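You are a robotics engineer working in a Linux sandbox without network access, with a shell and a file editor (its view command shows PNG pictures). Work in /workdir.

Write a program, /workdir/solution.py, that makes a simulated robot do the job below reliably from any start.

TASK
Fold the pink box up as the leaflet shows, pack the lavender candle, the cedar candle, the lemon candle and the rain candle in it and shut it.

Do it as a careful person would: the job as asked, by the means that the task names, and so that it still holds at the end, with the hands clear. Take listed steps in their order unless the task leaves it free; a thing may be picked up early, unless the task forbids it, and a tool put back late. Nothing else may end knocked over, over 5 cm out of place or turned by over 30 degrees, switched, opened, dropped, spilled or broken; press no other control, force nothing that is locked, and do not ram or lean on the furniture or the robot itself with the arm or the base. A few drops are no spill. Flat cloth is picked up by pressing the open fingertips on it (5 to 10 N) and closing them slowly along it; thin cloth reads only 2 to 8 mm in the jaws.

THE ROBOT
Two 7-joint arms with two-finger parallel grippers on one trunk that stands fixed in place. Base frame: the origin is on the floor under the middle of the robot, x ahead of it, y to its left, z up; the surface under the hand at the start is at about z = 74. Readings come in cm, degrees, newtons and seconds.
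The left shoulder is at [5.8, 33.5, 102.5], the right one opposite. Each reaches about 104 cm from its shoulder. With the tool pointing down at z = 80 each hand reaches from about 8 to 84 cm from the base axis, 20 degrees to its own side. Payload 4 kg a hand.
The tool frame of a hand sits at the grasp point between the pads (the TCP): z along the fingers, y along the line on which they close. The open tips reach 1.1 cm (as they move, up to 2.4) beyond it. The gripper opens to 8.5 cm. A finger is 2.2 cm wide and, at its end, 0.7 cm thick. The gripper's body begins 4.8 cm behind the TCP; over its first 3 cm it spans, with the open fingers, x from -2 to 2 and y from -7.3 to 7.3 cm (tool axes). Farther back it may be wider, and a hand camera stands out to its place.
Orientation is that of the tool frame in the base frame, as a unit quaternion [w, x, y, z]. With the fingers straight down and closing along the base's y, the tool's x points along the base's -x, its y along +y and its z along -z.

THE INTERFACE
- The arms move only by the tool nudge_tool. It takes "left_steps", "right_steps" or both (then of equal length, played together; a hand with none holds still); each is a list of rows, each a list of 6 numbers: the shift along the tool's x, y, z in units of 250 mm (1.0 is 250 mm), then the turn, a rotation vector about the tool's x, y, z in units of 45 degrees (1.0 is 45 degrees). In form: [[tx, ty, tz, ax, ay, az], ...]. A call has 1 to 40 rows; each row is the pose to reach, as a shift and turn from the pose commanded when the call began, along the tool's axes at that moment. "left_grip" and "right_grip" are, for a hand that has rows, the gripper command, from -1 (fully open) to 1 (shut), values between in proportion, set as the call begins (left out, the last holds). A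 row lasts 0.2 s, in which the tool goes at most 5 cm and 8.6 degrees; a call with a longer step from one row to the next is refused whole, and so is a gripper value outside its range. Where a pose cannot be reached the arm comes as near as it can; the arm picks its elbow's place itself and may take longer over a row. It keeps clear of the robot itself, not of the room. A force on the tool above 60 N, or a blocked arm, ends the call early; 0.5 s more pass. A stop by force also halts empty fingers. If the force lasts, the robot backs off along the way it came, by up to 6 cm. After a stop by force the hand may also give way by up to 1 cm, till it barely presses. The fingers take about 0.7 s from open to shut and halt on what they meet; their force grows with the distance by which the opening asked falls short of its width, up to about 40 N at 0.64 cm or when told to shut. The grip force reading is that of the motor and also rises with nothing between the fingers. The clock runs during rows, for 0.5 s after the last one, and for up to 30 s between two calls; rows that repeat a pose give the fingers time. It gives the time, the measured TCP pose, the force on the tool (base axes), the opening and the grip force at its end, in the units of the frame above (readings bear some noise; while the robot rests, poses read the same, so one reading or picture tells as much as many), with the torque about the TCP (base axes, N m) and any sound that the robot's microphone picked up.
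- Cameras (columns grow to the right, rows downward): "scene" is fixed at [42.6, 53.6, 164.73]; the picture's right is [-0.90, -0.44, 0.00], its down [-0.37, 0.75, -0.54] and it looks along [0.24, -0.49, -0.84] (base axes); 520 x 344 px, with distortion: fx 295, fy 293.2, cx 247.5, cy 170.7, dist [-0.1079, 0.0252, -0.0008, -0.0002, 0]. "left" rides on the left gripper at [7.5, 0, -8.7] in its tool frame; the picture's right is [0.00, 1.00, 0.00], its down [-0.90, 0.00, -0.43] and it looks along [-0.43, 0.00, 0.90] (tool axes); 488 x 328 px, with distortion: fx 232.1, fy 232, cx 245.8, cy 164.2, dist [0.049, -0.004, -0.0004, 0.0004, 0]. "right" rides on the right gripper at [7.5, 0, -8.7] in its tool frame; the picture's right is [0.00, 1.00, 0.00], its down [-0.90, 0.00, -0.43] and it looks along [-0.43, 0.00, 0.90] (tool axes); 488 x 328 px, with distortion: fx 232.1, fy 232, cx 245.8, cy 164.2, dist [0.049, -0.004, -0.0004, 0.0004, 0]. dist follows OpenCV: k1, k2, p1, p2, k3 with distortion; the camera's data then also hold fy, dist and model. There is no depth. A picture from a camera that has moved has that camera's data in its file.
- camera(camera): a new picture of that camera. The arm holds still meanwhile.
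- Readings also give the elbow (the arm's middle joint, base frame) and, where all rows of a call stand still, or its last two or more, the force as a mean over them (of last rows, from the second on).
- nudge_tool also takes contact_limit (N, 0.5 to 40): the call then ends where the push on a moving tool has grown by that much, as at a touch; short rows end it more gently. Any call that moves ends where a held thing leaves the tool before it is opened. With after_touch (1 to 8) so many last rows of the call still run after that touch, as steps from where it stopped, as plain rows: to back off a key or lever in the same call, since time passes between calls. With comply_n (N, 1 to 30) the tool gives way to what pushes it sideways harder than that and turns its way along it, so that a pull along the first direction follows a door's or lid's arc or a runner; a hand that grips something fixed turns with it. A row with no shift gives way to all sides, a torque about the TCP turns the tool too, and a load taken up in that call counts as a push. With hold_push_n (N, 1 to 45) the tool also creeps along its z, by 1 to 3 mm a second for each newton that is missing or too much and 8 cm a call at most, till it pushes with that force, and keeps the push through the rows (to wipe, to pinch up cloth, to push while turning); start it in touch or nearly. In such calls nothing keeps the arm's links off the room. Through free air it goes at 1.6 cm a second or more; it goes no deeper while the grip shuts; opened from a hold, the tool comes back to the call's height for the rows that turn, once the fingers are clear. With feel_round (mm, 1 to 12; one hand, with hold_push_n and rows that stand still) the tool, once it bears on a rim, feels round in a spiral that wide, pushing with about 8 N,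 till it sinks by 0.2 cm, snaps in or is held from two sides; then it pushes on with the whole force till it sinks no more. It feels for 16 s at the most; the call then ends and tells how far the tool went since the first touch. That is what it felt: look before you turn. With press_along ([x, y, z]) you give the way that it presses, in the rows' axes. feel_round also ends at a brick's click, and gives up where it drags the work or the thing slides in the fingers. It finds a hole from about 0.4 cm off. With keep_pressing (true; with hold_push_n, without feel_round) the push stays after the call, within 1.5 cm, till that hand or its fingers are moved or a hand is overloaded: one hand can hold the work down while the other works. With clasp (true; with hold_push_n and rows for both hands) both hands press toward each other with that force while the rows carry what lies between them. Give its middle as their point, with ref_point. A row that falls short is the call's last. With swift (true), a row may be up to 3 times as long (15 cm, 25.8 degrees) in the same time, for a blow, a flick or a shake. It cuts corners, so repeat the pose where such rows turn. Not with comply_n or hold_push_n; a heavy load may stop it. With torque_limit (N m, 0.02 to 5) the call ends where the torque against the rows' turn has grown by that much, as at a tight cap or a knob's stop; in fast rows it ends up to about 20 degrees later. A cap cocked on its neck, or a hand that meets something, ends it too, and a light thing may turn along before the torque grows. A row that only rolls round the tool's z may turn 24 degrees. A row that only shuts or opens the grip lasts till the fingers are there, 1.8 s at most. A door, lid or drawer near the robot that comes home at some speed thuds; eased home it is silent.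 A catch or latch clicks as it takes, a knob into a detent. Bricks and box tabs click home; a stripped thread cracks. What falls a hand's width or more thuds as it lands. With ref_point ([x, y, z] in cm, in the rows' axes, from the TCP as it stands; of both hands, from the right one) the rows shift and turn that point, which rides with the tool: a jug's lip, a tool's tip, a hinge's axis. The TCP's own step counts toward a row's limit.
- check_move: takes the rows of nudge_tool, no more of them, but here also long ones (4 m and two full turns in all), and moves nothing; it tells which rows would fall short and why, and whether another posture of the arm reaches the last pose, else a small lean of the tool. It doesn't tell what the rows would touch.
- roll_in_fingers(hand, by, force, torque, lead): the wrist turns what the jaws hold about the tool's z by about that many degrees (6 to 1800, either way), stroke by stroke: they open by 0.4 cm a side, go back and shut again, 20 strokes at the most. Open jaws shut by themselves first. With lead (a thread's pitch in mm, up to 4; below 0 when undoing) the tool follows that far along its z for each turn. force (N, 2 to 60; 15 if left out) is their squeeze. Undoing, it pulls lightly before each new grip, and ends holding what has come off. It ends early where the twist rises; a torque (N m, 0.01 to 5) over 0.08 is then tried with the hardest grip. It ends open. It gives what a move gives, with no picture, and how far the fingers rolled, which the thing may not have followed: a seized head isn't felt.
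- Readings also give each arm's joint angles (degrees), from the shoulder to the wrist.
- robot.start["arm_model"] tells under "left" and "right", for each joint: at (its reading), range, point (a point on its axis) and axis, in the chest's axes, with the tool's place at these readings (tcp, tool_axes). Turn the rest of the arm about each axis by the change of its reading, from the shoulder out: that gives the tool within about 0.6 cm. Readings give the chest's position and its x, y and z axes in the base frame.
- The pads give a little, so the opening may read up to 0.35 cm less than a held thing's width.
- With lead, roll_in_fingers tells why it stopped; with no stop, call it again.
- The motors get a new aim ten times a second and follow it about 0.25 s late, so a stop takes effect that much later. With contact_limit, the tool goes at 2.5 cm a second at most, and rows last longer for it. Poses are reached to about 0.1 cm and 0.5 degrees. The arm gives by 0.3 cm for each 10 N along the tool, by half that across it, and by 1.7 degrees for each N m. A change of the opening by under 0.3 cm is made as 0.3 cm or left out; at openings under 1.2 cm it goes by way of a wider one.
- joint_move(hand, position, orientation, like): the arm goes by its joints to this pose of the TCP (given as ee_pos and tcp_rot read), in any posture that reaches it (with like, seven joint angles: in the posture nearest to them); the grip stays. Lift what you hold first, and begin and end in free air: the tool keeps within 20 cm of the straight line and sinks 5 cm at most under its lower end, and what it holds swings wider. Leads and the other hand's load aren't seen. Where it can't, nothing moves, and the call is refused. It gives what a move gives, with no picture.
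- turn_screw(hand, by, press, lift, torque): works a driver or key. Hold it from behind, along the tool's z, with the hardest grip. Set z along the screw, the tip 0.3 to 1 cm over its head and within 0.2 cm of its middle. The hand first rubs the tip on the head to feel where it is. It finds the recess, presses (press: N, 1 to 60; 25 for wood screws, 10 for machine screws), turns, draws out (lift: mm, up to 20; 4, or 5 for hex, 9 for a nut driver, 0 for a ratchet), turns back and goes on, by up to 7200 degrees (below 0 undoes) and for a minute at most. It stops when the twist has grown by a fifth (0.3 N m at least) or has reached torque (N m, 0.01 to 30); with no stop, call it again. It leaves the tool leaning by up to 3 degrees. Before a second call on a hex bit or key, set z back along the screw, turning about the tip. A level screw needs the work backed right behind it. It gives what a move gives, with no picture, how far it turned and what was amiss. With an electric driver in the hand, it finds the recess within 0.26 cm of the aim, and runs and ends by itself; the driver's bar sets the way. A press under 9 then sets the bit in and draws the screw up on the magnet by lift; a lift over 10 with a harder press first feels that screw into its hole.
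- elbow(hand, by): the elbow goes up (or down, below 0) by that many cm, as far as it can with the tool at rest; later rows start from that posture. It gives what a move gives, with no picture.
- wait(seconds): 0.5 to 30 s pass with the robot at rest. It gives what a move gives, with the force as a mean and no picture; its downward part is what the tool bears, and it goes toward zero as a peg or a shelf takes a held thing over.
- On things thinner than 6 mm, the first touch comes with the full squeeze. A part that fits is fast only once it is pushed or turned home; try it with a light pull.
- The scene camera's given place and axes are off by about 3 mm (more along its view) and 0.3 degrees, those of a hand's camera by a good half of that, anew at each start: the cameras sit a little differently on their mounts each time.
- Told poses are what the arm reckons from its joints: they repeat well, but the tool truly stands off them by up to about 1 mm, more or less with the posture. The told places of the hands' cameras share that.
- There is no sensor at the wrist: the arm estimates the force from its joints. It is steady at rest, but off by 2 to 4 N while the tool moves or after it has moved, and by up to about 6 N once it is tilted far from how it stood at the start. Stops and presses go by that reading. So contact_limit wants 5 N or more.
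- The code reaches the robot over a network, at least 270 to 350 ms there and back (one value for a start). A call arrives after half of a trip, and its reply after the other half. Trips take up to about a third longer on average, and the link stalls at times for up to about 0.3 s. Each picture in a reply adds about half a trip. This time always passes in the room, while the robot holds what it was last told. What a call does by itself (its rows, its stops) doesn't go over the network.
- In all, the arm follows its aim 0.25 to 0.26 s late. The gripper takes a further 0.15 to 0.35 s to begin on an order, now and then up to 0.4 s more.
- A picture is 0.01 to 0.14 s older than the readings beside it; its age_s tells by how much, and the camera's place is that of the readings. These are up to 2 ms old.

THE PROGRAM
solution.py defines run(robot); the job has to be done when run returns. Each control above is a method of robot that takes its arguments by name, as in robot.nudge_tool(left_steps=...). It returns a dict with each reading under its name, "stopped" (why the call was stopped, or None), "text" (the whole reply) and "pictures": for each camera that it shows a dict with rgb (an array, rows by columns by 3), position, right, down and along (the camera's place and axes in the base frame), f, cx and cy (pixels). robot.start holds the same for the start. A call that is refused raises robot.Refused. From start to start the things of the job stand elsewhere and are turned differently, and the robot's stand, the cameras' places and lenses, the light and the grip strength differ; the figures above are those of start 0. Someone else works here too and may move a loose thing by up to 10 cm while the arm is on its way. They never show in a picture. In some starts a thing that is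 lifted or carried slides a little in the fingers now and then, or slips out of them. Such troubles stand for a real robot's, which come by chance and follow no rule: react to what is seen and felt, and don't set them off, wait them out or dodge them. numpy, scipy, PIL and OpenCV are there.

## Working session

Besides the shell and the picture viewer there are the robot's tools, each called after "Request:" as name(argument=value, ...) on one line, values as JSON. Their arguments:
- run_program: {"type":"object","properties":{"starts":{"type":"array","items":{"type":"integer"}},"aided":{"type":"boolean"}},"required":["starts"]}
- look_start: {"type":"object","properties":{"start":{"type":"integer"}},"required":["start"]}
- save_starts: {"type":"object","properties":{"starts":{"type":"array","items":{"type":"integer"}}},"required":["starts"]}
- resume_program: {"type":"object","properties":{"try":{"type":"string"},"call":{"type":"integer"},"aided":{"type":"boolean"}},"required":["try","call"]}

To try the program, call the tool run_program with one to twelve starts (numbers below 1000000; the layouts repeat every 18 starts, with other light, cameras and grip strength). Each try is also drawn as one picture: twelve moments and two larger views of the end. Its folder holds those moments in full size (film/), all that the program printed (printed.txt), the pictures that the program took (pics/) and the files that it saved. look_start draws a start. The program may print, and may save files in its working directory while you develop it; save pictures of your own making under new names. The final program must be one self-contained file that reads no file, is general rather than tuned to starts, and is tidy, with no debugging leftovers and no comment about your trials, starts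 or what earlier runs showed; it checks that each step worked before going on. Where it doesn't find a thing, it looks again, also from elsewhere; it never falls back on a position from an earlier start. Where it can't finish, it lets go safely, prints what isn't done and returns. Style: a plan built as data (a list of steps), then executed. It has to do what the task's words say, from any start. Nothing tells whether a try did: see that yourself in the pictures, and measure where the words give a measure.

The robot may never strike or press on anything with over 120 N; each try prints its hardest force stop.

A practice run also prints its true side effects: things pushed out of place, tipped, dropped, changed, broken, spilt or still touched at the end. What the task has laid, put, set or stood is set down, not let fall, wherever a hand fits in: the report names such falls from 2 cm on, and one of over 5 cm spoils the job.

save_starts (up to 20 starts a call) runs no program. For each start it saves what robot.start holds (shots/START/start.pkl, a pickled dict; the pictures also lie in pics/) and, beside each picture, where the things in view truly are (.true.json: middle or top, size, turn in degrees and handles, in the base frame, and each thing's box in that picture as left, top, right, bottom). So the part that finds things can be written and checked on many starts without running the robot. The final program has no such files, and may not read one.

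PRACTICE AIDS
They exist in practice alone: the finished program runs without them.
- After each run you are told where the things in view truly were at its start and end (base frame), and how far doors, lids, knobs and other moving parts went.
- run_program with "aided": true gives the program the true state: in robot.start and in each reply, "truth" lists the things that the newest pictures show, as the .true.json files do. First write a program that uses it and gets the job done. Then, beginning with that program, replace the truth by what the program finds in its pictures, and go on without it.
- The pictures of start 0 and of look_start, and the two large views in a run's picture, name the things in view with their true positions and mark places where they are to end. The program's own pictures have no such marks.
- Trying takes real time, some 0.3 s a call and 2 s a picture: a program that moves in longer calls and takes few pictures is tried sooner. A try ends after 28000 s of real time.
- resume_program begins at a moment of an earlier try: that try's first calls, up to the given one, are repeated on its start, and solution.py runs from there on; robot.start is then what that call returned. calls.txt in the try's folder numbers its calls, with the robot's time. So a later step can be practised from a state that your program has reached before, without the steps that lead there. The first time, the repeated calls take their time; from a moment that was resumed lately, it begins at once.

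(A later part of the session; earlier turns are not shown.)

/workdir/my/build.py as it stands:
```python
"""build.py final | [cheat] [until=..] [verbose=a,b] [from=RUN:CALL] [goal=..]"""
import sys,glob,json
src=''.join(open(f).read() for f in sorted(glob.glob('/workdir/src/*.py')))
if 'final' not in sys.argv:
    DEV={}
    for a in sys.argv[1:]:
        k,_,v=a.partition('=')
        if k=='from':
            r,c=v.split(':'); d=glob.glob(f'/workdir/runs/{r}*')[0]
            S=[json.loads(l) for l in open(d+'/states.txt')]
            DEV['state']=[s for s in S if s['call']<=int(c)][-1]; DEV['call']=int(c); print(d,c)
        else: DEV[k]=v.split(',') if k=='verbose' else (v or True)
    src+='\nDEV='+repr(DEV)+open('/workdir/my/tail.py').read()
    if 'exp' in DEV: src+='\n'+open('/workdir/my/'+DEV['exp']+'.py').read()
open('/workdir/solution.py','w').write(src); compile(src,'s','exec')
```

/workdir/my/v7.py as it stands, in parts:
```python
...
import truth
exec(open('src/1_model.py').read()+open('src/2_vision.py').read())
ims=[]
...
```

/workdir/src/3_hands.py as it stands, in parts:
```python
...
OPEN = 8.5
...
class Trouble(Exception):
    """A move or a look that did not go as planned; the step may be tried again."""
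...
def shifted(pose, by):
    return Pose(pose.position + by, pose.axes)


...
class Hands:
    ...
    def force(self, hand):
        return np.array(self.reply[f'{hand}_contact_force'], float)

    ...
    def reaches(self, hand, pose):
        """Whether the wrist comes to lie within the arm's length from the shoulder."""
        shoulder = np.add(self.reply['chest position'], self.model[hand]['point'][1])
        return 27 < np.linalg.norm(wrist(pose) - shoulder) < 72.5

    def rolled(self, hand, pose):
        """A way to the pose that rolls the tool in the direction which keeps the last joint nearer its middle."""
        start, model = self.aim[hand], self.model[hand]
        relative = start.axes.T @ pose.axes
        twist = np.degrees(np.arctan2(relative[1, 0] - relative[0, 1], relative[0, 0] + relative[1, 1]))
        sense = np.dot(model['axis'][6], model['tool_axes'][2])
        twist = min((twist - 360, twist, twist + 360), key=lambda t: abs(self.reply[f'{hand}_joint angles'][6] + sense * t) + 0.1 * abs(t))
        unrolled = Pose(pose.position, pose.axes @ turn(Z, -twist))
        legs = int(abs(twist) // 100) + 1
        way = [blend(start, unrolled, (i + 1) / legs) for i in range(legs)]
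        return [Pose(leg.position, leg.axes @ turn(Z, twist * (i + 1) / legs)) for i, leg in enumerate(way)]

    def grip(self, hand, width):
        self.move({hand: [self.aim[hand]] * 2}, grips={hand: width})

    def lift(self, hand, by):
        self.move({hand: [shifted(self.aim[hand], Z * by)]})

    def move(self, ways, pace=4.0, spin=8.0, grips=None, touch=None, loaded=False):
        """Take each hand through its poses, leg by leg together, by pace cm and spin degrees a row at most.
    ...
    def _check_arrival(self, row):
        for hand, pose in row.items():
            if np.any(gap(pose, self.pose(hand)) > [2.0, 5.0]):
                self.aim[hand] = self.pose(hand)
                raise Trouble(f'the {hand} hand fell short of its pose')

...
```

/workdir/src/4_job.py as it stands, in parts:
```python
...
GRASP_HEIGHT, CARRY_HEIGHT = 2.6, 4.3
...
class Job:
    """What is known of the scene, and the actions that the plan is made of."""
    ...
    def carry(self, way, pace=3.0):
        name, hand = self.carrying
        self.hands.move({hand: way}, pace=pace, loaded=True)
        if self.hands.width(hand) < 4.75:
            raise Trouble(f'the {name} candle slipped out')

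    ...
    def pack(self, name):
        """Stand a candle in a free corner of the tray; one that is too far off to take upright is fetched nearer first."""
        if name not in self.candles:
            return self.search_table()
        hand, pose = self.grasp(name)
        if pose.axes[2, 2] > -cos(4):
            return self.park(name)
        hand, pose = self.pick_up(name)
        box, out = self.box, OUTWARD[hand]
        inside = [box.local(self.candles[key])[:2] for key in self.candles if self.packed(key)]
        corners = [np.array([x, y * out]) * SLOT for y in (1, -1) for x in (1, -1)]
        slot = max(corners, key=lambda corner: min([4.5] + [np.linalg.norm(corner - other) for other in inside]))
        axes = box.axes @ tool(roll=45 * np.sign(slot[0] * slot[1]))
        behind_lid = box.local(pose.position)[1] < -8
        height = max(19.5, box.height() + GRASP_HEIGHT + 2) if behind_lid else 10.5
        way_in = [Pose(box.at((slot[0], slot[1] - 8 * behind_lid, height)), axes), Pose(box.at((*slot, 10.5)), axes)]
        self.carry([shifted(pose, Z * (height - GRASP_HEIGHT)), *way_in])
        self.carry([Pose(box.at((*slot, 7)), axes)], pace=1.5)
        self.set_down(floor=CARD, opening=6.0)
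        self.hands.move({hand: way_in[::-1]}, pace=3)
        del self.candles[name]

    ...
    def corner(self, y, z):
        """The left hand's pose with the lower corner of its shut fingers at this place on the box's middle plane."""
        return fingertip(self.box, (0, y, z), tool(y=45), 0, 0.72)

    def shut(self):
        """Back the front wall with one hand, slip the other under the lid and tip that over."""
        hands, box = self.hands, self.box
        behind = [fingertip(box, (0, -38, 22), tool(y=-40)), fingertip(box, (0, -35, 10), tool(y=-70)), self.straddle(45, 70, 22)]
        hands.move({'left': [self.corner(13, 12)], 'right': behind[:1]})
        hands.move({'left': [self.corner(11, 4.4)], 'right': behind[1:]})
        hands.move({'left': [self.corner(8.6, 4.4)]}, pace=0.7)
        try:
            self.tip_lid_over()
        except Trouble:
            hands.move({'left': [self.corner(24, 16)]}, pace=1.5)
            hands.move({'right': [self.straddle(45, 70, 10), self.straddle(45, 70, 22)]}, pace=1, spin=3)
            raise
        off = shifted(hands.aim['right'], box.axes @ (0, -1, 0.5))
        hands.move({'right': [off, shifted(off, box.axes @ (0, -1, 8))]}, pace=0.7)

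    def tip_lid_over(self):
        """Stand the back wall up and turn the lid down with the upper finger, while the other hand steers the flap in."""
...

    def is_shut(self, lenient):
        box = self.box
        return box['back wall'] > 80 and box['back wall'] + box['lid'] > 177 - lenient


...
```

View /workdir/runs/056_start53/film.png

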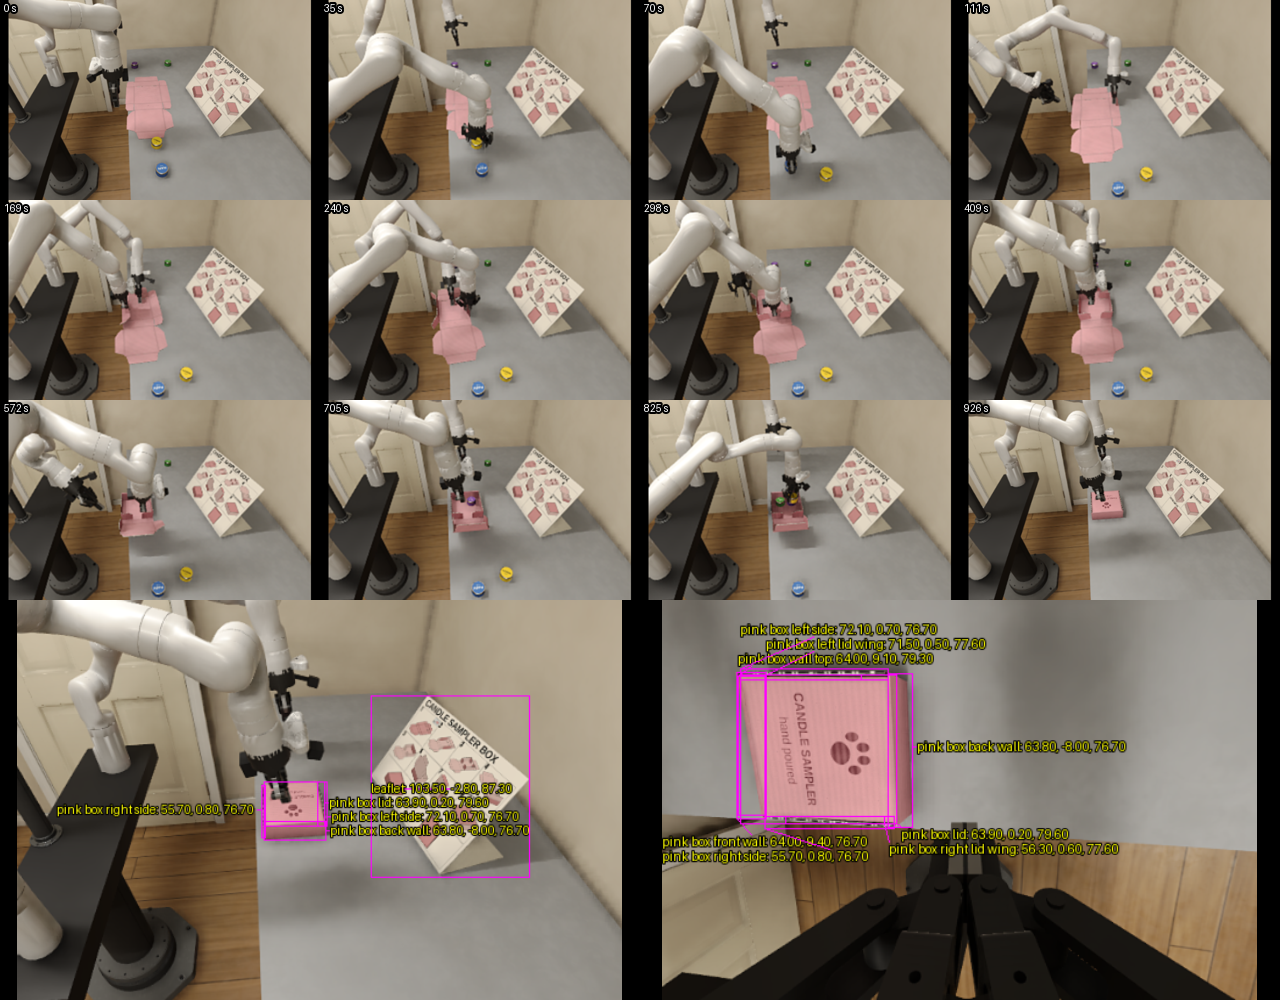

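```bash
cd /workdir && grep -B3 -A3 'out of reach' runs/056_start53/log.txt | cut -c1-330; for s in 38 45 36 47; do grep -A3 '^== .*fold up the far side' runs/056_start$s/log.txt | cut -c1-170; done; grep '^== .*shut' runs/056_start53/log.txt; grep -B1 -A4 'met something' runs/056_start51/log.txt | cut -c1-200; grep -A3 -B3 'pack the lavender candle: st' runs/056_start52/log.txt | cut -c1-200
```

```text
== 307 pack the cedar candle
  #323 t768 look x1 r0.91 cpu0.4 E43 F3/2 (63.8 0.7 -0.3) in 10.5/10.3 err(-0.10 0.01 0.0) WT=90/83 IW=87/96 NFE=84/90 FFE=80/90 
== 323 pack the lemon candle
   >> 329 nudge_tool ['right hand out of reach, approached as far as the arm can: row 6 (row 6: joint 4 at its end (1 is at the shoulder); short by 1.1 cm and 0.0 degrees)']
pack the lemon candle: the right hand fell short of its pose
  #338 t808 look x1 r0.91 cpu0.4 E38 F3/3 (63.9 0.7 -0.4) in 10.5/10.3 err(-0.08 0.03 -0.0) WT=90/83 IW=87/96 NFE=84/90 FFE=80/90  !R4:0 !R6:11
== 338 pack the lemon candle
== 79 fold up the far side
fold up the far side: the left hand fell short of its pose
  #89 t193 look x1 r0.93 cpu1.9 E25 F19/16 (52.9 0.9 9.2) in -2.5/4.6 err(-0.03 0.13 0.0) FS=90/90 FFE=-38/-37 FBE=-37/-37 
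== 89 turn in the back ears
== 98 fold up the far side
fold up the far side: the left hand fell short of its pose
  #108 t228 look x1 r0.96 cpu1.7 E28 F21/20 (51.6 0.5 2.9) in 2.5/4.5 err(0.11 0.15 0.2) FS=81/81 FFE=-21/-30 FBE=-30/-31 
== 108 drag the blank to the edge
--
== 115 fold up the far side
  #125 t266 look x1 r0.94 cpu2.0 E26 F16/19 (52.6 0.4 -0.3) in 4.1/3.7 err(0.09 0.13 0.4) FS=88/88 FFE=-39/-38 FBE=-37/-38 
== 125 turn in the back ears
  #145 t319 look x1 r0.92 cpu1.6 E33 F17/3 (52.6 0.4 -0.1) in 4.1/3.8 err(0.07 0.15 0.3) NBE=88/88 FS=84/84 FBE=90/91 
== 79 fold up the far side
  #89 t196 look x1 r0.94 cpu1.7 E30 F22/18 (51.1 0.6 4.2) in 1.8/5.0 err(-0.06 0.10 0.1) FS=82/82 FFE=-21/-33 FBE=-33/-33 
== 89 drag the blank to the edge
  #96 t210 look x1 r0.93 cpu0.3 E29 F13/10 (52.4 0.5 -0.6) in 4.1/3.5 err(-0.07 0.11 0.2) FFE=-21/-33 
== 96 fold up the far side
  #106 t233 look x1 r0.93 cpu2.0 E29 F15/15 (52.4 0.5 -0.6) in 4.1/3.5 err(-0.10 0.09 -0.1) FS=89/89 FFE=-39/-38 FBE=-38/-38 
== 106 turn in the back ears
  #126 t283 look x1 r0.91 cpu1.7 E36 F19/4 (52.4 0.5 -0.4) in 4.1/3.7 err(-0.08 0.08 0.2) NBE=91/90 FS=84/84 FBE=89/88 
== 84 fold up the far side
  #94 t203 look x1 r0.93 cpu1.7 E30 F21/18 (56.4 0.9 3.8) in 2.1/5.0 err(0.03 -0.01 0.0) FS=82/82 FFE=-21/-32 FBE=-32/-32 
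== 94 drag the blank to the edge
  #101 t216 look x1 r0.91 cpu0.3 E30 F12/11 (57.4 0.8 -0.8) in 4.2/3.5 err(0.05 0.02 -0.1) FFE=-21/-32 
== 101 fold up the far side
  #111 t241 look x1 r0.91 cpu1.9 E30 F15/16 (57.4 0.8 -0.7) in 4.1/3.6 err(0.02 0.01 -0.0) FS=89/88 FFE=-38/-36 FBE=-36/-36 
== 111 turn in the back ears
  #131 t292 look x1 r0.89 cpu1.5 E37 F17/4 (57.5 0.8 -0.5) in 4.1/3.7 err(0.04 -0.01 0.0) NBE=90/89 FS=85/84 FBE=88/88 
== 366 shut the lid
   >> 33 nudge_tool ['stopped in row 9 (right hand): touch']
move the candles out of the way: the fingers met something beside the rain candle
  #39 t66 look x1 r0.88 cpu0.3 E34 F3/3 (64.2 2.8 -11.1) in 18.1/9.6 err(-0.04 -0.02 -0.1)  rai~7.4
== 39 move the candles out of the way
  #55 t94 look x1 r0.87 cpu0.3 E34 F3/4 (64.2 2.8 -11.1) in 18.1/9.6 err(-0.04 -0.02 -0.1)  
== 55 drag the blank to the edge
  #281 t667 look x1 r0.91 cpu0.4 E44 F4/3 (59.2 0.6 0.0) in 10.6/10.6 err(0.13 0.05 0.0) WT=93/86 NFE=85/90 FFE=79/90 
== 281 pack the lavender candle
   >> 289 nudge_tool ['stopped in row 6 (left hand): the held thing left the tool']
pack the lavender candle: stopped in row 6 (left hand): the held thing left the tool; the commanded pose is now the measured one
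  #296 t692 look x1 r0.91 cpu0.4 E42 F3/4 (59.3 0.5 0.0) in 10.6/10.6 err(0.13 -0.00 0.0) WT=93/86 NFE=84/90 FFE=79/90 lav~2.7
== 296 pack the lavender candle
  #313 t726 look x1 r0.90 cpu0.4 E40 F2/4 (59.2 0.7 0.3) in 10.5/10.7 err(0.12 0.03 -0.2) WT=93/86 NFE=85/90 FFE=78/90 
```

```bash
cd /workdir && python3 my/build.py from=056_start38:79 "verbose=far side" "until=fold up the far side" joints=left
```

```text
/workdir/runs/056_start38 79
```

Request:
resume_program(try="056_start38", call=79, aided=true)

```text
start 38: the program ran to its end; ended at 195 s after 12 calls; force stops 0; side effects: none; picture: runs/057_start38/film.png
truly, at the start (base frame, cm): pink box middle [65.8, 8.0, 74.1], turned 178.0 degrees; lavender candle middle [60.5, 39.2, 75.7], turned -101.0 degrees; pink box inside top [65.8, 7.8, 74.3], turned 178.0 degrees; cedar candle middle [71.0, 46.7, 75.7], turned 2.0 degrees; lemon candle middle [68.3, -36.7, 75.7], turned 93.0 degrees; rain candle middle [79.5, -35.6, 75.7], turned 77.0 degrees; pink box right lid wing middle [55.4, -13.9, 74.1], turned to 0.0 degrees (shut 90.0, open 0.0); pink box right back ear middle [54.8, -2.8, 74.1], turned to 0.0 degrees (shut 90.0, open 0.0); pink box lid middle [65.1, -13.9, 74.1], turned to 0.0 degrees (shut 90.0, open 0.0); pink box right front ear middle [55.5, 19.6, 74.1], turned to -0.0 degrees (shut 90.0, open 0.0); pink box lid flap middle [64.8, -24.2, 74.1], turned to 0.0 degrees (shut 90.0, open 0.0); pink box back wall middle [65.5, -3.2, 74.1], turned to -0.0 degrees (shut 90.0, open 0.0); pink box right side middle [55.1, 8.3, 74.1], turned to -0.0 degrees (shut 90.0, open 0.0); pink box inner wall middle [66.4, 24.9, 74.1], turned to -0.0 degrees (shut 90.0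, open 0.0); pink box wall top middle [66.3, 22.1, 74.1], turned to -0.0 degrees (shut 90.0, open 0.0); pink box front wall middle [66.2, 19.2, 74.1], turned to -0.0 degrees (shut 90.0, open 0.0)
truly, at the end (base frame, cm): pink box middle [53.0, 0.8, 74.2], turned -171.0 degrees; lavender candle middle [60.5, 39.2, 75.7], turned -101.0 degrees; pink box inside top [53.0, 0.6, 74.3], turned -171.0 degrees; cedar candle middle [71.0, 46.7, 75.7], turned 2.0 degrees; lemon candle middle [64.0, -43.9, 75.7], turned 93.0 degrees; rain candle middle [75.9, -42.4, 75.7], turned 77.0 degrees; pink box left front ear middle [61.0, 12.9, 76.7], turned to -37.6 degrees (shut 90.0, open 0.0); pink box left side middle [61.0, 2.1, 76.7], turned to 90.3 degrees (shut 90.0, open 0.0); pink box lid middle [56.6, -20.9, 74.1], turned to 0.0 degrees (shut 90.0, open 0.0); pink box front wall middle [51.2, 11.8, 74.2], turned to 0.0 degrees (shut 90.0, open 0.0); pink box right back ear middle [44.9, -11.5, 76.5], turned to -32.2 degrees (shut 90.0, open 0.0); pink box wall top middle [50.7, 14.7, 74.2], turned to -0.0 degrees (shut 90.0, open 0.0); pink box right lid wing middle [47.1, -22.8, 74.2], turned to 0.0 degrees (shut 90.0, open 0.0); pink box back wall middle [54.9, -10.3, 74.2], turned to -0.0 degrees (shut 90.0, open 0.0); pink box left back ear middle [64.5, -8.0, 76.7], turned to -37.8 degrees (shut 90.0, open 0.0); pink box inner wall middle [50.2, 17.5, 74.2], turned to -0.0 degrees (shut 90.0, open 0.0)
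truly, parts that move: pink box right lid wing turns from 90 (shut) to 0 (open) degrees: 0 at the start, 0 to 0 on the way, 0 at the end; pink box right back ear turns from 90 (shut) to 0 (open) degrees: 0 at the start, -64.1 to 0 on the way, -32.2 at the end; pink box lid turns from 90 (shut) to 0 (open) degrees: 0 at the start, -0.2 to 0 on the way, 0 at the end; pink box right front ear turns from 90 (shut) to 0 (open) degrees: -0 at the start, -64.1 to -0 on the way, -32.1 at the end; pink box lid flap turns from 90 (shut) to 0 (open) degrees: 0 at the start, 0 to 0 on the way, 0 at the end; pink box back wall turns from 90 (shut) to 0 (open) degrees: -0 at the start, -0 to 11.7 on the way, -0 at the end; pink box right side turns from 90 (shut) to 0 (open) degrees: -0 at the start, -0 to 157.2 on the way, 82.5 at the end; pink box inner wall turns from 90 (shut) to 0 (open) degrees: -0 at the start, -0 to -0 on the way, -0 at the end
until reached 91
```

```bash
cd /workdir && cut -c1-260 runs/057*/log.txt; grep -B8 '^== 79' runs/056_start38/log.txt | cut -c1-170
```

```text
== 81 fold up the far side
    82 nudge L[15.9 2.9 12.6]F[-2.7 1.0 -0.4]w0.0 R[-1.6 -5.4 13.1]F[0.9 -1.0 0.1]w0.0 E23 J[16, 71, -1, 20, -19, 87, -14] (56.9 0.3 0.0) FS=20.5 NBE=-32.2 NFE=-32.2 NS=82.8
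    83 nudge L[15.9 2.8 12.6]F[-2.9 1.1 0.2]w0.0 R[-1.6 -5.4 3.4]F[0.1 -0.6 0.6]w0.0 E23 J[16, 71, -1, 21, -19, 86, -14] (56.9 0.3 0.0) FS=20.5 NBE=-32.2 NFE=-32.2 NS=82.8
    84 nudge L[15.8 2.8 12.7]F[-2.8 1.1 0.2]w0.0 R[-1.6 -5.4 2.4]F[-4.2 -2.8 16.1]w0.0 E23 J[16, 71, -1, 21, -19, 86, -14] (56.9 0.3 0.0) FS=20.5 NBE=-32.2 NFE=-32.2 NS=82.8
    85 nudge L[15.8 2.8 2.7]F[-1.6 1.2 -0.2]w0.0 R[-1.6 -5.4 2.4]F[-3.8 -2.6 16.2]w0.0 E23 J[15, 75, -2, 29, -19, 74, -10] (56.9 0.3 0.0) FS=20.5 NBE=-32.2 NFE=-32.2 NS=82.8
    86 nudge L[5.6 2.6 4.8]F[9.0 2.7 15.8]w0.0 R[-1.4 -5.4 2.4]F[-4.8 -1.1 15.7]w0.0 E24 J[16, 55, -5, 72, -20, 50, -5] (56.3 0.5 4.3) FBE=-37.3 FFE=-37.4 FS=150.2 NBE=-32.2 NS=82.7
fold up the far side: the left hand fell short of its pose
    87 nudge L[5.3 2.6 4.0]F[1.4 1.5 10.2]w0.0 R[-1.2 -7.1 16.0]F[0.9 0.4 0.3]w0.0 E24 J[16, 56, -5, 72, -20, 50, -5] (55.8 0.2 4.9) FBE=-73.3 FFE=-73.0 FS=161.0 NBE=-32.2 NFE=-32.1 NS=82.6
    88 nudge L[8.4 2.5 14.3]F[-0.6 1.4 -1.2]w0.0 R[1.0 -8.0 16.0]F[0.8 0.4 0.6]w0.0 E25 J[15, 48, -4, 68, -19, 62, -9] (53.0 0.8 9.4) FBE=-37.8 FFE=-37.6 FS=90.3 NBE=-32.2 NS=82.5
    89 nudge L[8.3 6.0 21.4]F[-1.5 2.2 -2.3]w0.0 R[-2.6 -20.2 23.1]F[0.7 0.7 0.5]w0.0 E24 J[20, 42, 1, 63, -11, 74, -16] (53.0 0.8 9.4) FBE=-37.8 FFE=-37.6 FS=90.3 NBE=-32.2
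  #91 t194 look x1 r0.93 cpu2.5 E25 F18/17 (52.9 0.9 9.4) in -2.5/4.7 err(-0.07 0.10 -0.0) FS=90/90 FFE=-39/-38 FBE=-37/-38 
until reached 91
== 43 drag the blank to the edge
  #50 t91 look x1 r0.85 cpu0.3 E25 F10/10 (57.3 0.6 -1.2) in 4.1/3.2 err(-0.06 0.11 0.1)  
== 50 kink the far side
  #61 t124 look x1 r0.85 cpu0.4 E26 F19/2 (57.5 0.6 -1.0) in 4.3/3.6 err(-0.10 0.12 0.0) FS=21/20  !R4:8
== 61 fold up the near side
  #72 t154 look x1 r0.91 cpu1.7 E31 F16/17 (57.9 0.4 0.5) in 4.4/4.8 err(-0.08 0.09 -0.1) NS=84/83 NFE=-32/-32 NBE=-32/-32  !R4:11
== 72 drag the blank to the edge
  #79 t168 look x1 r0.90 cpu0.3 E24 F13/11 (56.8 0.4 -0.2) in 3.4/3.3 err(-0.06 0.11 -0.2)  
== 79 fold up the far side
```

```bash
cd /workdir && python3 - <<'E'
def sub(f,a,b):
    s=open(f).read(); assert s.count(a)==1,(f,a,s.count(a)); open(f,'w').write(s.replace(a,b))
M,V,H,J='src/1_model.py','src/2_vision.py','src/3_hands.py','src/4_job.py'
sub(H,"> [2.0, 5.0]","> [3.0, 5.0]")
sub(H,'''    def rolled(self, hand, pose):''','''    def within_reach(self, hand, pose):
        """The pose, brought toward the robot as far as the arm's length asks."""
        nearer = [shifted(pose, -X * by) for by in range(20)]
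        return next((pose for pose in nearer if self.reaches(hand, shifted(pose, X))), nearer[-1])

    def rolled(self, hand, pose):''')
sub(J,'''        self.carry([shifted(pose, Z * (height - GRASP_HEIGHT)), *way_in])
''','''        lifted = self.hands.within_reach(hand, shifted(pose, Z * (height - GRASP_HEIGHT)))
        self.carry([shifted(pose, Z * CARRY_HEIGHT), lifted, *way_in])
''')
sub(J,'''        hands.move({'right': [off, shifted(off, box.axes @ (0, -1, 8))]}, pace=0.7)
''','''        hands.move({'right': [off, shifted(off, box.axes @ (0, -1, 8))]}, pace=0.7)
        self.press_lid_flush()
''')
sub(J,'''    def is_shut(self, lenient):''','''    def press_lid_flush(self):
        hands = self.hands
        hands.move({'left': [self.corner(5.5, 12), self.corner(5.5, 7)]}, pace=2)
        caught = hands.move({'left': [self.corner(5.5, 5.1)]}, pace=0.2, touch=15)
        hands.lift('left', 7)
        if caught:
            raise Trouble('the lid does not go down flush')

    def is_shut(self, lenient):''')
E
python3 my/build.py from=056_start53:366 verbose=shut
```

```text
/workdir/runs/056_start53 366
```

Request:
resume_program(try="056_start53", call=366, aided=true)

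```text
start 53: the program ran to its end; ended at 931 s after 26 calls; force stops 0; side effects: none; picture: runs/058_start53/film.png
truly, at the start (base frame, cm): pink box middle [65.7, 13.0, 74.1], turned 178.0 degrees; lavender candle middle [59.4, 47.1, 75.7], turned -123.0 degrees; pink box inside top [65.7, 12.9, 74.3], turned 178.0 degrees; cedar candle middle [84.6, 47.2, 75.7], turned 8.0 degrees; lemon candle middle [66.3, -25.4, 75.7], turned -37.0 degrees; rain candle middle [66.6, -39.3, 75.7], turned -177.0 degrees; pink box right lid wing middle [55.1, -8.8, 74.1], turned to 0.0 degrees (shut 90.0, open 0.0); pink box lid flap middle [64.3, -19.1, 74.1], turned to 0.0 degrees (shut 90.0, open 0.0); pink box right front ear middle [55.5, 24.7, 74.1], turned to -0.0 degrees (shut 90.0, open 0.0); pink box lid middle [64.8, -8.9, 74.1], turned to 0.0 degrees (shut 90.0, open 0.0); pink box inner wall middle [66.5, 30.0, 74.1], turned to -0.0 degrees (shut 90.0, open 0.0); pink box wall top middle [66.3, 27.1, 74.1], turned to -0.0 degrees (shut 90.0, open 0.0); pink box right back ear middle [54.6, 2.3, 74.1], turned to 0.0 degrees (shut 90.0, open 0.0); pink box front wall middle [66.2, 24.3, 74.1], turned to -0.0 degrees (shut 90.0, open 0.0); pink box right side middle [55.0, 13.5, 74.1], turned to -0.0 degrees (shut 90.0, open 0.0); pink box back wall middle [65.2, 1.8, 74.1], turned to -0.0 degrees (shut 90.0, open 0.0)
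truly, at the end (base frame, cm): pink box inside top [63.9, 0.5, 74.3], turned 180.0 degrees; pink box wall top middle [63.9, 9.0, 79.3], turned to 83.0 degrees (shut 90.0, open 0.0); pink box lid middle [63.9, 0.2, 78.9], turned to 92.5 degrees (shut 90.0, open 0.0); pink box inner wall middle [63.9, 8.6, 76.8], turned to 96.1 degrees (shut 90.0, open 0.0); pink box front wall middle [63.9, 9.4, 76.7], turned to 89.5 degrees (shut 90.0, open 0.0); pink box lid flap middle [63.9, 8.3, 76.5], turned to 87.7 degrees (shut 90.0, open 0.0); pink box left lid wing middle [71.5, 0.3, 76.9], turned to 90.9 degrees (shut 90.0, open 0.0); pink box right lid wing middle [56.3, 0.5, 76.9], turned to 93.4 degrees (shut 90.0, open 0.0); pink box left side middle [72.0, 0.6, 76.7], turned to 89.5 degrees (shut 90.0, open 0.0); pink box right side middle [55.7, 0.7, 76.7], turned to 89.5 degrees (shut 90.0, open 0.0); pink box back wall middle [63.8, -8.0, 76.7], turned to 89.8 degrees (shut 90.0, open 0.0); pink box left back ear middle [69.1, -7.7, 76.7], turned to 89.6 degrees (shut 90.0, open 0.0); leaflet middle [103.5, -2.8, 87.3], turned -81.0 degrees
truly, parts that move: pink box right lid wing turns from 90 (shut) to 0 (open) degrees: 0 at the start, 0 to 170.1 on the way, 93.4 at the end; pink box lid flap turns from 90 (shut) to 0 (open) degrees: 0 at the start, 0 to 108.5 on the way, 87.7 at the end; pink box right front ear turns from 90 (shut) to 0 (open) degrees: -0 at the start, -65.9 to 167.1 on the way, 89.6 at the end; pink box lid turns from 90 (shut) to 0 (open) degrees: 0 at the start, -0.1 to 92.5 on the way, 92.5 at the end; pink box inner wall turns from 90 (shut) to 0 (open) degrees: -0 at the start, -0 to 109.5 on the way, 96.1 at the end; pink box wall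 top turns from 90 (shut) to 0 (open) degrees: -0 at the start, -0 to 103.5 on the way, 83 at the end; pink box right back ear turns from 90 (shut) to 0 (open) degrees: 0 at the start, -65.8 to 167.1 on the way, 89.7 at the end; pink box front wall turns from 90 (shut) to 0 (open) degrees: -0 at the start, -0 to 90.5 on the way, 89.5 at the end
The box is folded, packed and shut. 392 929.6
```

```bash
cd /workdir && sed 's/[FN][BF]E=[0-9.]* //g; s/ [FN]S=[0-9.]*//g; s/ IW=[0-9.]*//; s/ WT=[0-9.]*$//' runs/058*/log.txt | cut -c1-220 | tail -16
```

```text
    377 nudge L[-0.0 10.8 5.6]F[1.6 -1.1 -2.1]w0.0 R[-0.1 -11.0 7.2]F[-0.9 -2.4 -0.5]w8.5 E38 (63.9 0.6 -0.2) BW=79.2 FW=89.5 LID=22.9 NG=93.4
    378 nudge L[-0.1 10.8 5.6]F[1.9 -1.1 -2.5]w0.0 R[-0.0 -6.0 7.7]F[1.3 -1.7 1.8]w8.5 E38 (63.9 0.6 -0.5) BW=90.5 FW=89.5 LID=57.7 FLAP=53.1
    379 nudge L[-0.0 12.3 14.9]F[3.1 0.3 -2.1]w0.0 R[0.0 -6.0 7.7]F[1.4 -0.9 1.7]w8.5 E38 (63.9 0.6 -0.5) BW=90.5 FG=90.9 LID=57.7 FLAP=53.1 NG=93.4
    380 nudge L[-0.1 8.0 11.8]F[1.6 3.6 0.6]w0.0 R[0.0 -6.1 7.6]F[0.6 -2.7 1.4]w8.5 E36 (63.9 0.6 -0.5) BW=87.6 FW=89.5 FG=90.9 LID=62.1 FLAP=106.3 NG=93.4
    381 nudge L[-0.0 8.9 8.6]F[2.0 3.1 -0.1]w0.0 R[0.1 -5.4 7.0]F[-2.1 -3.7 2.5]w8.5 E37 (63.9 0.6 -0.5) BW=88.9 FW=89.5 LID=72.6 FLAP=108.5
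    382 nudge L[-0.1 9.6 8.0]F[3.2 1.8 -3.7]w0.0 R[0.1 -5.0 6.8]F[-0.1 -2.1 4.1]w8.6 E37 (63.9 0.6 -0.5) BW=90.3 FW=89.5 LID=76.6 FLAP=96.7
    383 nudge L[-0.1 14.2 13.2]F[1.8 0.5 -1.8]w0.0 R[0.1 -5.0 6.6]F[0.7 -0.9 2.2]w8.5 E39 (63.9 0.6 -0.7) BW=90.4 FG=90.9 LID=78.4 FLAP=96.6 NG=93.4
    384 nudge L[-0.1 14.2 13.2]F[1.7 0.7 -2.1]w0.0 R[0.1 -4.7 5.9]F[-0.5 -0.7 2.4]w8.5 E39 (63.9 0.6 -0.5) BW=90.0 FG=90.9 LID=88.7 FLAP=91.3 NG=93.4
    385 nudge L[-0.0 14.1 13.2]F[1.9 0.8 -1.9]w0.0 R[0.0 -6.8 14.5]F[0.6 1.3 0.1]w8.5 E39 (63.9 0.7 -0.3) BW=89.9 FW=89.5 LID=88.8 FLAP=91.2
    386 nudge L[0.0 7.6 8.2]F[2.0 0.3 -0.6]w0.0 R[0.0 -6.8 14.5]F[0.7 1.4 0.1]w8.5 E37 (63.9 0.7 -0.3) BW=89.9 FW=89.5 FG=90.9 LID=88.8 FLAP=91.2 NG=93.4
    387 nudge L[0.1 7.6 6.7]F[0.7 0.9 7.0]w0.0 R[0.0 -6.8 14.5]F[0.5 1.4 0.1]w8.5 E37 (63.9 0.7 -0.3) FW=89.5 FG=90.9 LID=92.5 FLAP=87.7 NG=93.4
    388 nudge L[-0.0 7.6 13.3]F[2.5 -1.0 -1.9]w0.0 R[0.0 -6.8 14.5]F[1.0 1.2 0.9]w8.5 E36 (63.9 0.7 -0.3) BW=89.8 FW=89.5 LID=92.5 FLAP=87.7
    389 nudge L[0.1 8.0 24.7]F[1.5 -0.1 -0.5]w0.0 R[-2.9 -20.1 24.8]F[1.3 0.6 1.5]w8.5 E23 (63.9 0.7 -0.3) FW=89.5 FG=90.9 LID=92.5 FLAP=87.7 NG=93.4
    390 nudge L[0.1 7.9 24.8]F[1.0 -0.6 -0.7]w0.0 R[-2.9 -20.1 24.8]F[1.0 0.3 1.6]w0.0 E23 (63.9 0.7 -0.3) FW=89.5 FG=90.9 LID=92.5 FLAP=87.7 NG=93.4
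  #392 t930 look x1 r0.97 cpu3.0 E48 F7/5 (63.8 0.7 -0.6) in 10.6/10.1 err(-0.02 0.01 -0.3) WT=90/83/96 BW=90/90 LID=90/92 FLAP=93/88 NFE=83/90 FFE=76/90 FBE=86/90  !R6:10
The box is folded, packed and shut. 392 929.6
```

```bash
cd /workdir && python3 - <<'E'
def sub(f,a,b):
    s=open(f).read(); assert s.count(a)==1,(f,a,s.count(a)); open(f,'w').write(s.replace(a,b))
J='src/4_job.py'
sub(J,'''        hands.move({'left': [self.corner(5.5, 12), self.corner(5.5, 7)]}, pace=2)
        caught = hands.move({'left': [self.corner(5.5, 5.1)]}, pace=0.2, touch=15)
''','''        hands.move({'left': [self.corner(5.5, 12)]})
        caught = hands.move({'left': [self.corner(5.5, 5.6)]}, pace=0.25, touch=15)
''')
E
cat > my/x1.py <<'E'
def experiment(job):
    real=Job.tip_lid_over
    def spoiled(self):
        Job.tip_lid_over=real
        hands,straddle=self.hands,self.straddle
        for back, width in ((15.5, 0), (0, OPEN)):
            hands.grip('right', width)
            hands.move({'right': [straddle(45, 70, back)]}, pace=0.5, touch=15)
        hands.move({'right': [straddle(70, 70), straddle(88, 62), straddle(90, 50), straddle(90, 38)]}, pace=0.7, spin=3)
        hands.move({'left': [self.corner(12, 4.4),self.corner(16, 12)]}, pace=1.5)
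        hands.move({'right': [straddle(90, 31), straddle(90, 25)]}, pace=0.4, spin=1.6)
        hands.move({'right': [straddle(90, 21), straddle(90, 18)]}, pace=0.2, spin=1)
        if hands.force('right')[2] > 9:
            raise Trouble('the lid is caught on the way down')
        hands.move({'right': [straddle(90, 9)]}, spin=1.5)
    Job.tip_lid_over=spoiled
    return True
E
python3 my/build.py from=056_start53:366 verbose=shut exp=x1
```

```text
/workdir/runs/056_start53 366
```

Request:
resume_program(try="056_start53", call=366, aided=true)

```text
start 53: the program ran to its end; ended at 1064 s after 71 calls; force stops 0; side effects: none; picture: runs/059_start53/film.png
truly, at the start (base frame, cm): pink box middle [65.7, 13.0, 74.1], turned 178.0 degrees; lavender candle middle [59.4, 47.1, 75.7], turned -123.0 degrees; pink box inside top [65.7, 12.9, 74.3], turned 178.0 degrees; cedar candle middle [84.6, 47.2, 75.7], turned 8.0 degrees; lemon candle middle [66.3, -25.4, 75.7], turned -37.0 degrees; rain candle middle [66.6, -39.3, 75.7], turned -177.0 degrees; pink box right lid wing middle [55.1, -8.8, 74.1], turned to 0.0 degrees (shut 90.0, open 0.0); pink box lid flap middle [64.3, -19.1, 74.1], turned to 0.0 degrees (shut 90.0, open 0.0); pink box right front ear middle [55.5, 24.7, 74.1], turned to -0.0 degrees (shut 90.0, open 0.0); pink box lid middle [64.8, -8.9, 74.1], turned to 0.0 degrees (shut 90.0, open 0.0); pink box inner wall middle [66.5, 30.0, 74.1], turned to -0.0 degrees (shut 90.0, open 0.0); pink box wall top middle [66.3, 27.1, 74.1], turned to -0.0 degrees (shut 90.0, open 0.0); pink box right back ear middle [54.6, 2.3, 74.1], turned to 0.0 degrees (shut 90.0, open 0.0); pink box front wall middle [66.2, 24.3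, 74.1], turned to -0.0 degrees (shut 90.0, open 0.0); pink box right side middle [55.0, 13.5, 74.1], turned to -0.0 degrees (shut 90.0, open 0.0); pink box back wall middle [65.2, 1.8, 74.1], turned to -0.0 degrees (shut 90.0, open 0.0)
truly, at the end (base frame, cm): pink box middle [64.0, 0.5, 74.1], turned 179.0 degrees; pink box inside top [64.0, 0.3, 74.3], turned 179.0 degrees; pink box wall top middle [64.1, 8.8, 79.3], turned to 83.1 degrees (shut 90.0, open 0.0); pink box lid middle [64.0, -0.3, 78.9], turned to 94.5 degrees (shut 90.0, open 0.0); pink box inner wall middle [64.1, 8.4, 76.8], turned to 96.1 degrees (shut 90.0, open 0.0); pink box front wall middle [64.1, 9.1, 76.7], turned to 89.5 degrees (shut 90.0, open 0.0); pink box lid flap middle [64.1, 8.0, 76.5], turned to 85.2 degrees (shut 90.0, open 0.0); pink box left lid wing middle [71.7, -0.1, 76.9], turned to 90.5 degrees (shut 90.0, open 0.0); pink box right side middle [55.8, 0.6, 76.7], turned to 89.6 degrees (shut 90.0, open 0.0); pink box left side middle [72.2, 0.4, 76.7], turned to 89.6 degrees (shut 90.0, open 0.0); pink box back wall middle [63.9, -8.3, 76.7], turned to 87.7 degrees (shut 90.0, open 0.0)
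truly, parts that move: pink box right lid wing turns from 90 (shut) to 0 (open) degrees: 0 at the start, 0 to 93.4 on the way, 92.7 at the end; pink box lid flap turns from 90 (shut) to 0 (open) degrees: 0 at the start, 0 to 105 on the way, 85.2 at the end; pink box right front ear turns from 90 (shut) to 0 (open) degrees: -0 at the start, -0 to 89.6 on the way, 89.6 at the end; pink box lid turns from 90 (shut) to 0 (open) degrees: 0 at the start, 0 to 94.5 on the way, 94.5 at the end; pink box inner wall turns from 90 (shut) to 0 (open) degrees: -0 at the start, -0 to 96.1 on the way, 96.1 at the end; pink box wall top turns from 90 (shut) to 0 (open) degrees: -0 at the start, -0 to 83.1 on the way, 83.1 at the end; pink box right back ear turns from 90 (shut) to 0 (open) degrees: 0 at the start, 0 to 90.1 on the way, 89.6 at the end; pink box front wall turns from 90 (shut) to 0 (open) degrees: -0 at the start, -0 to 89.5 on the way, 89.5 at the end
The box is folded, packed and shut. 437 1062.5
```

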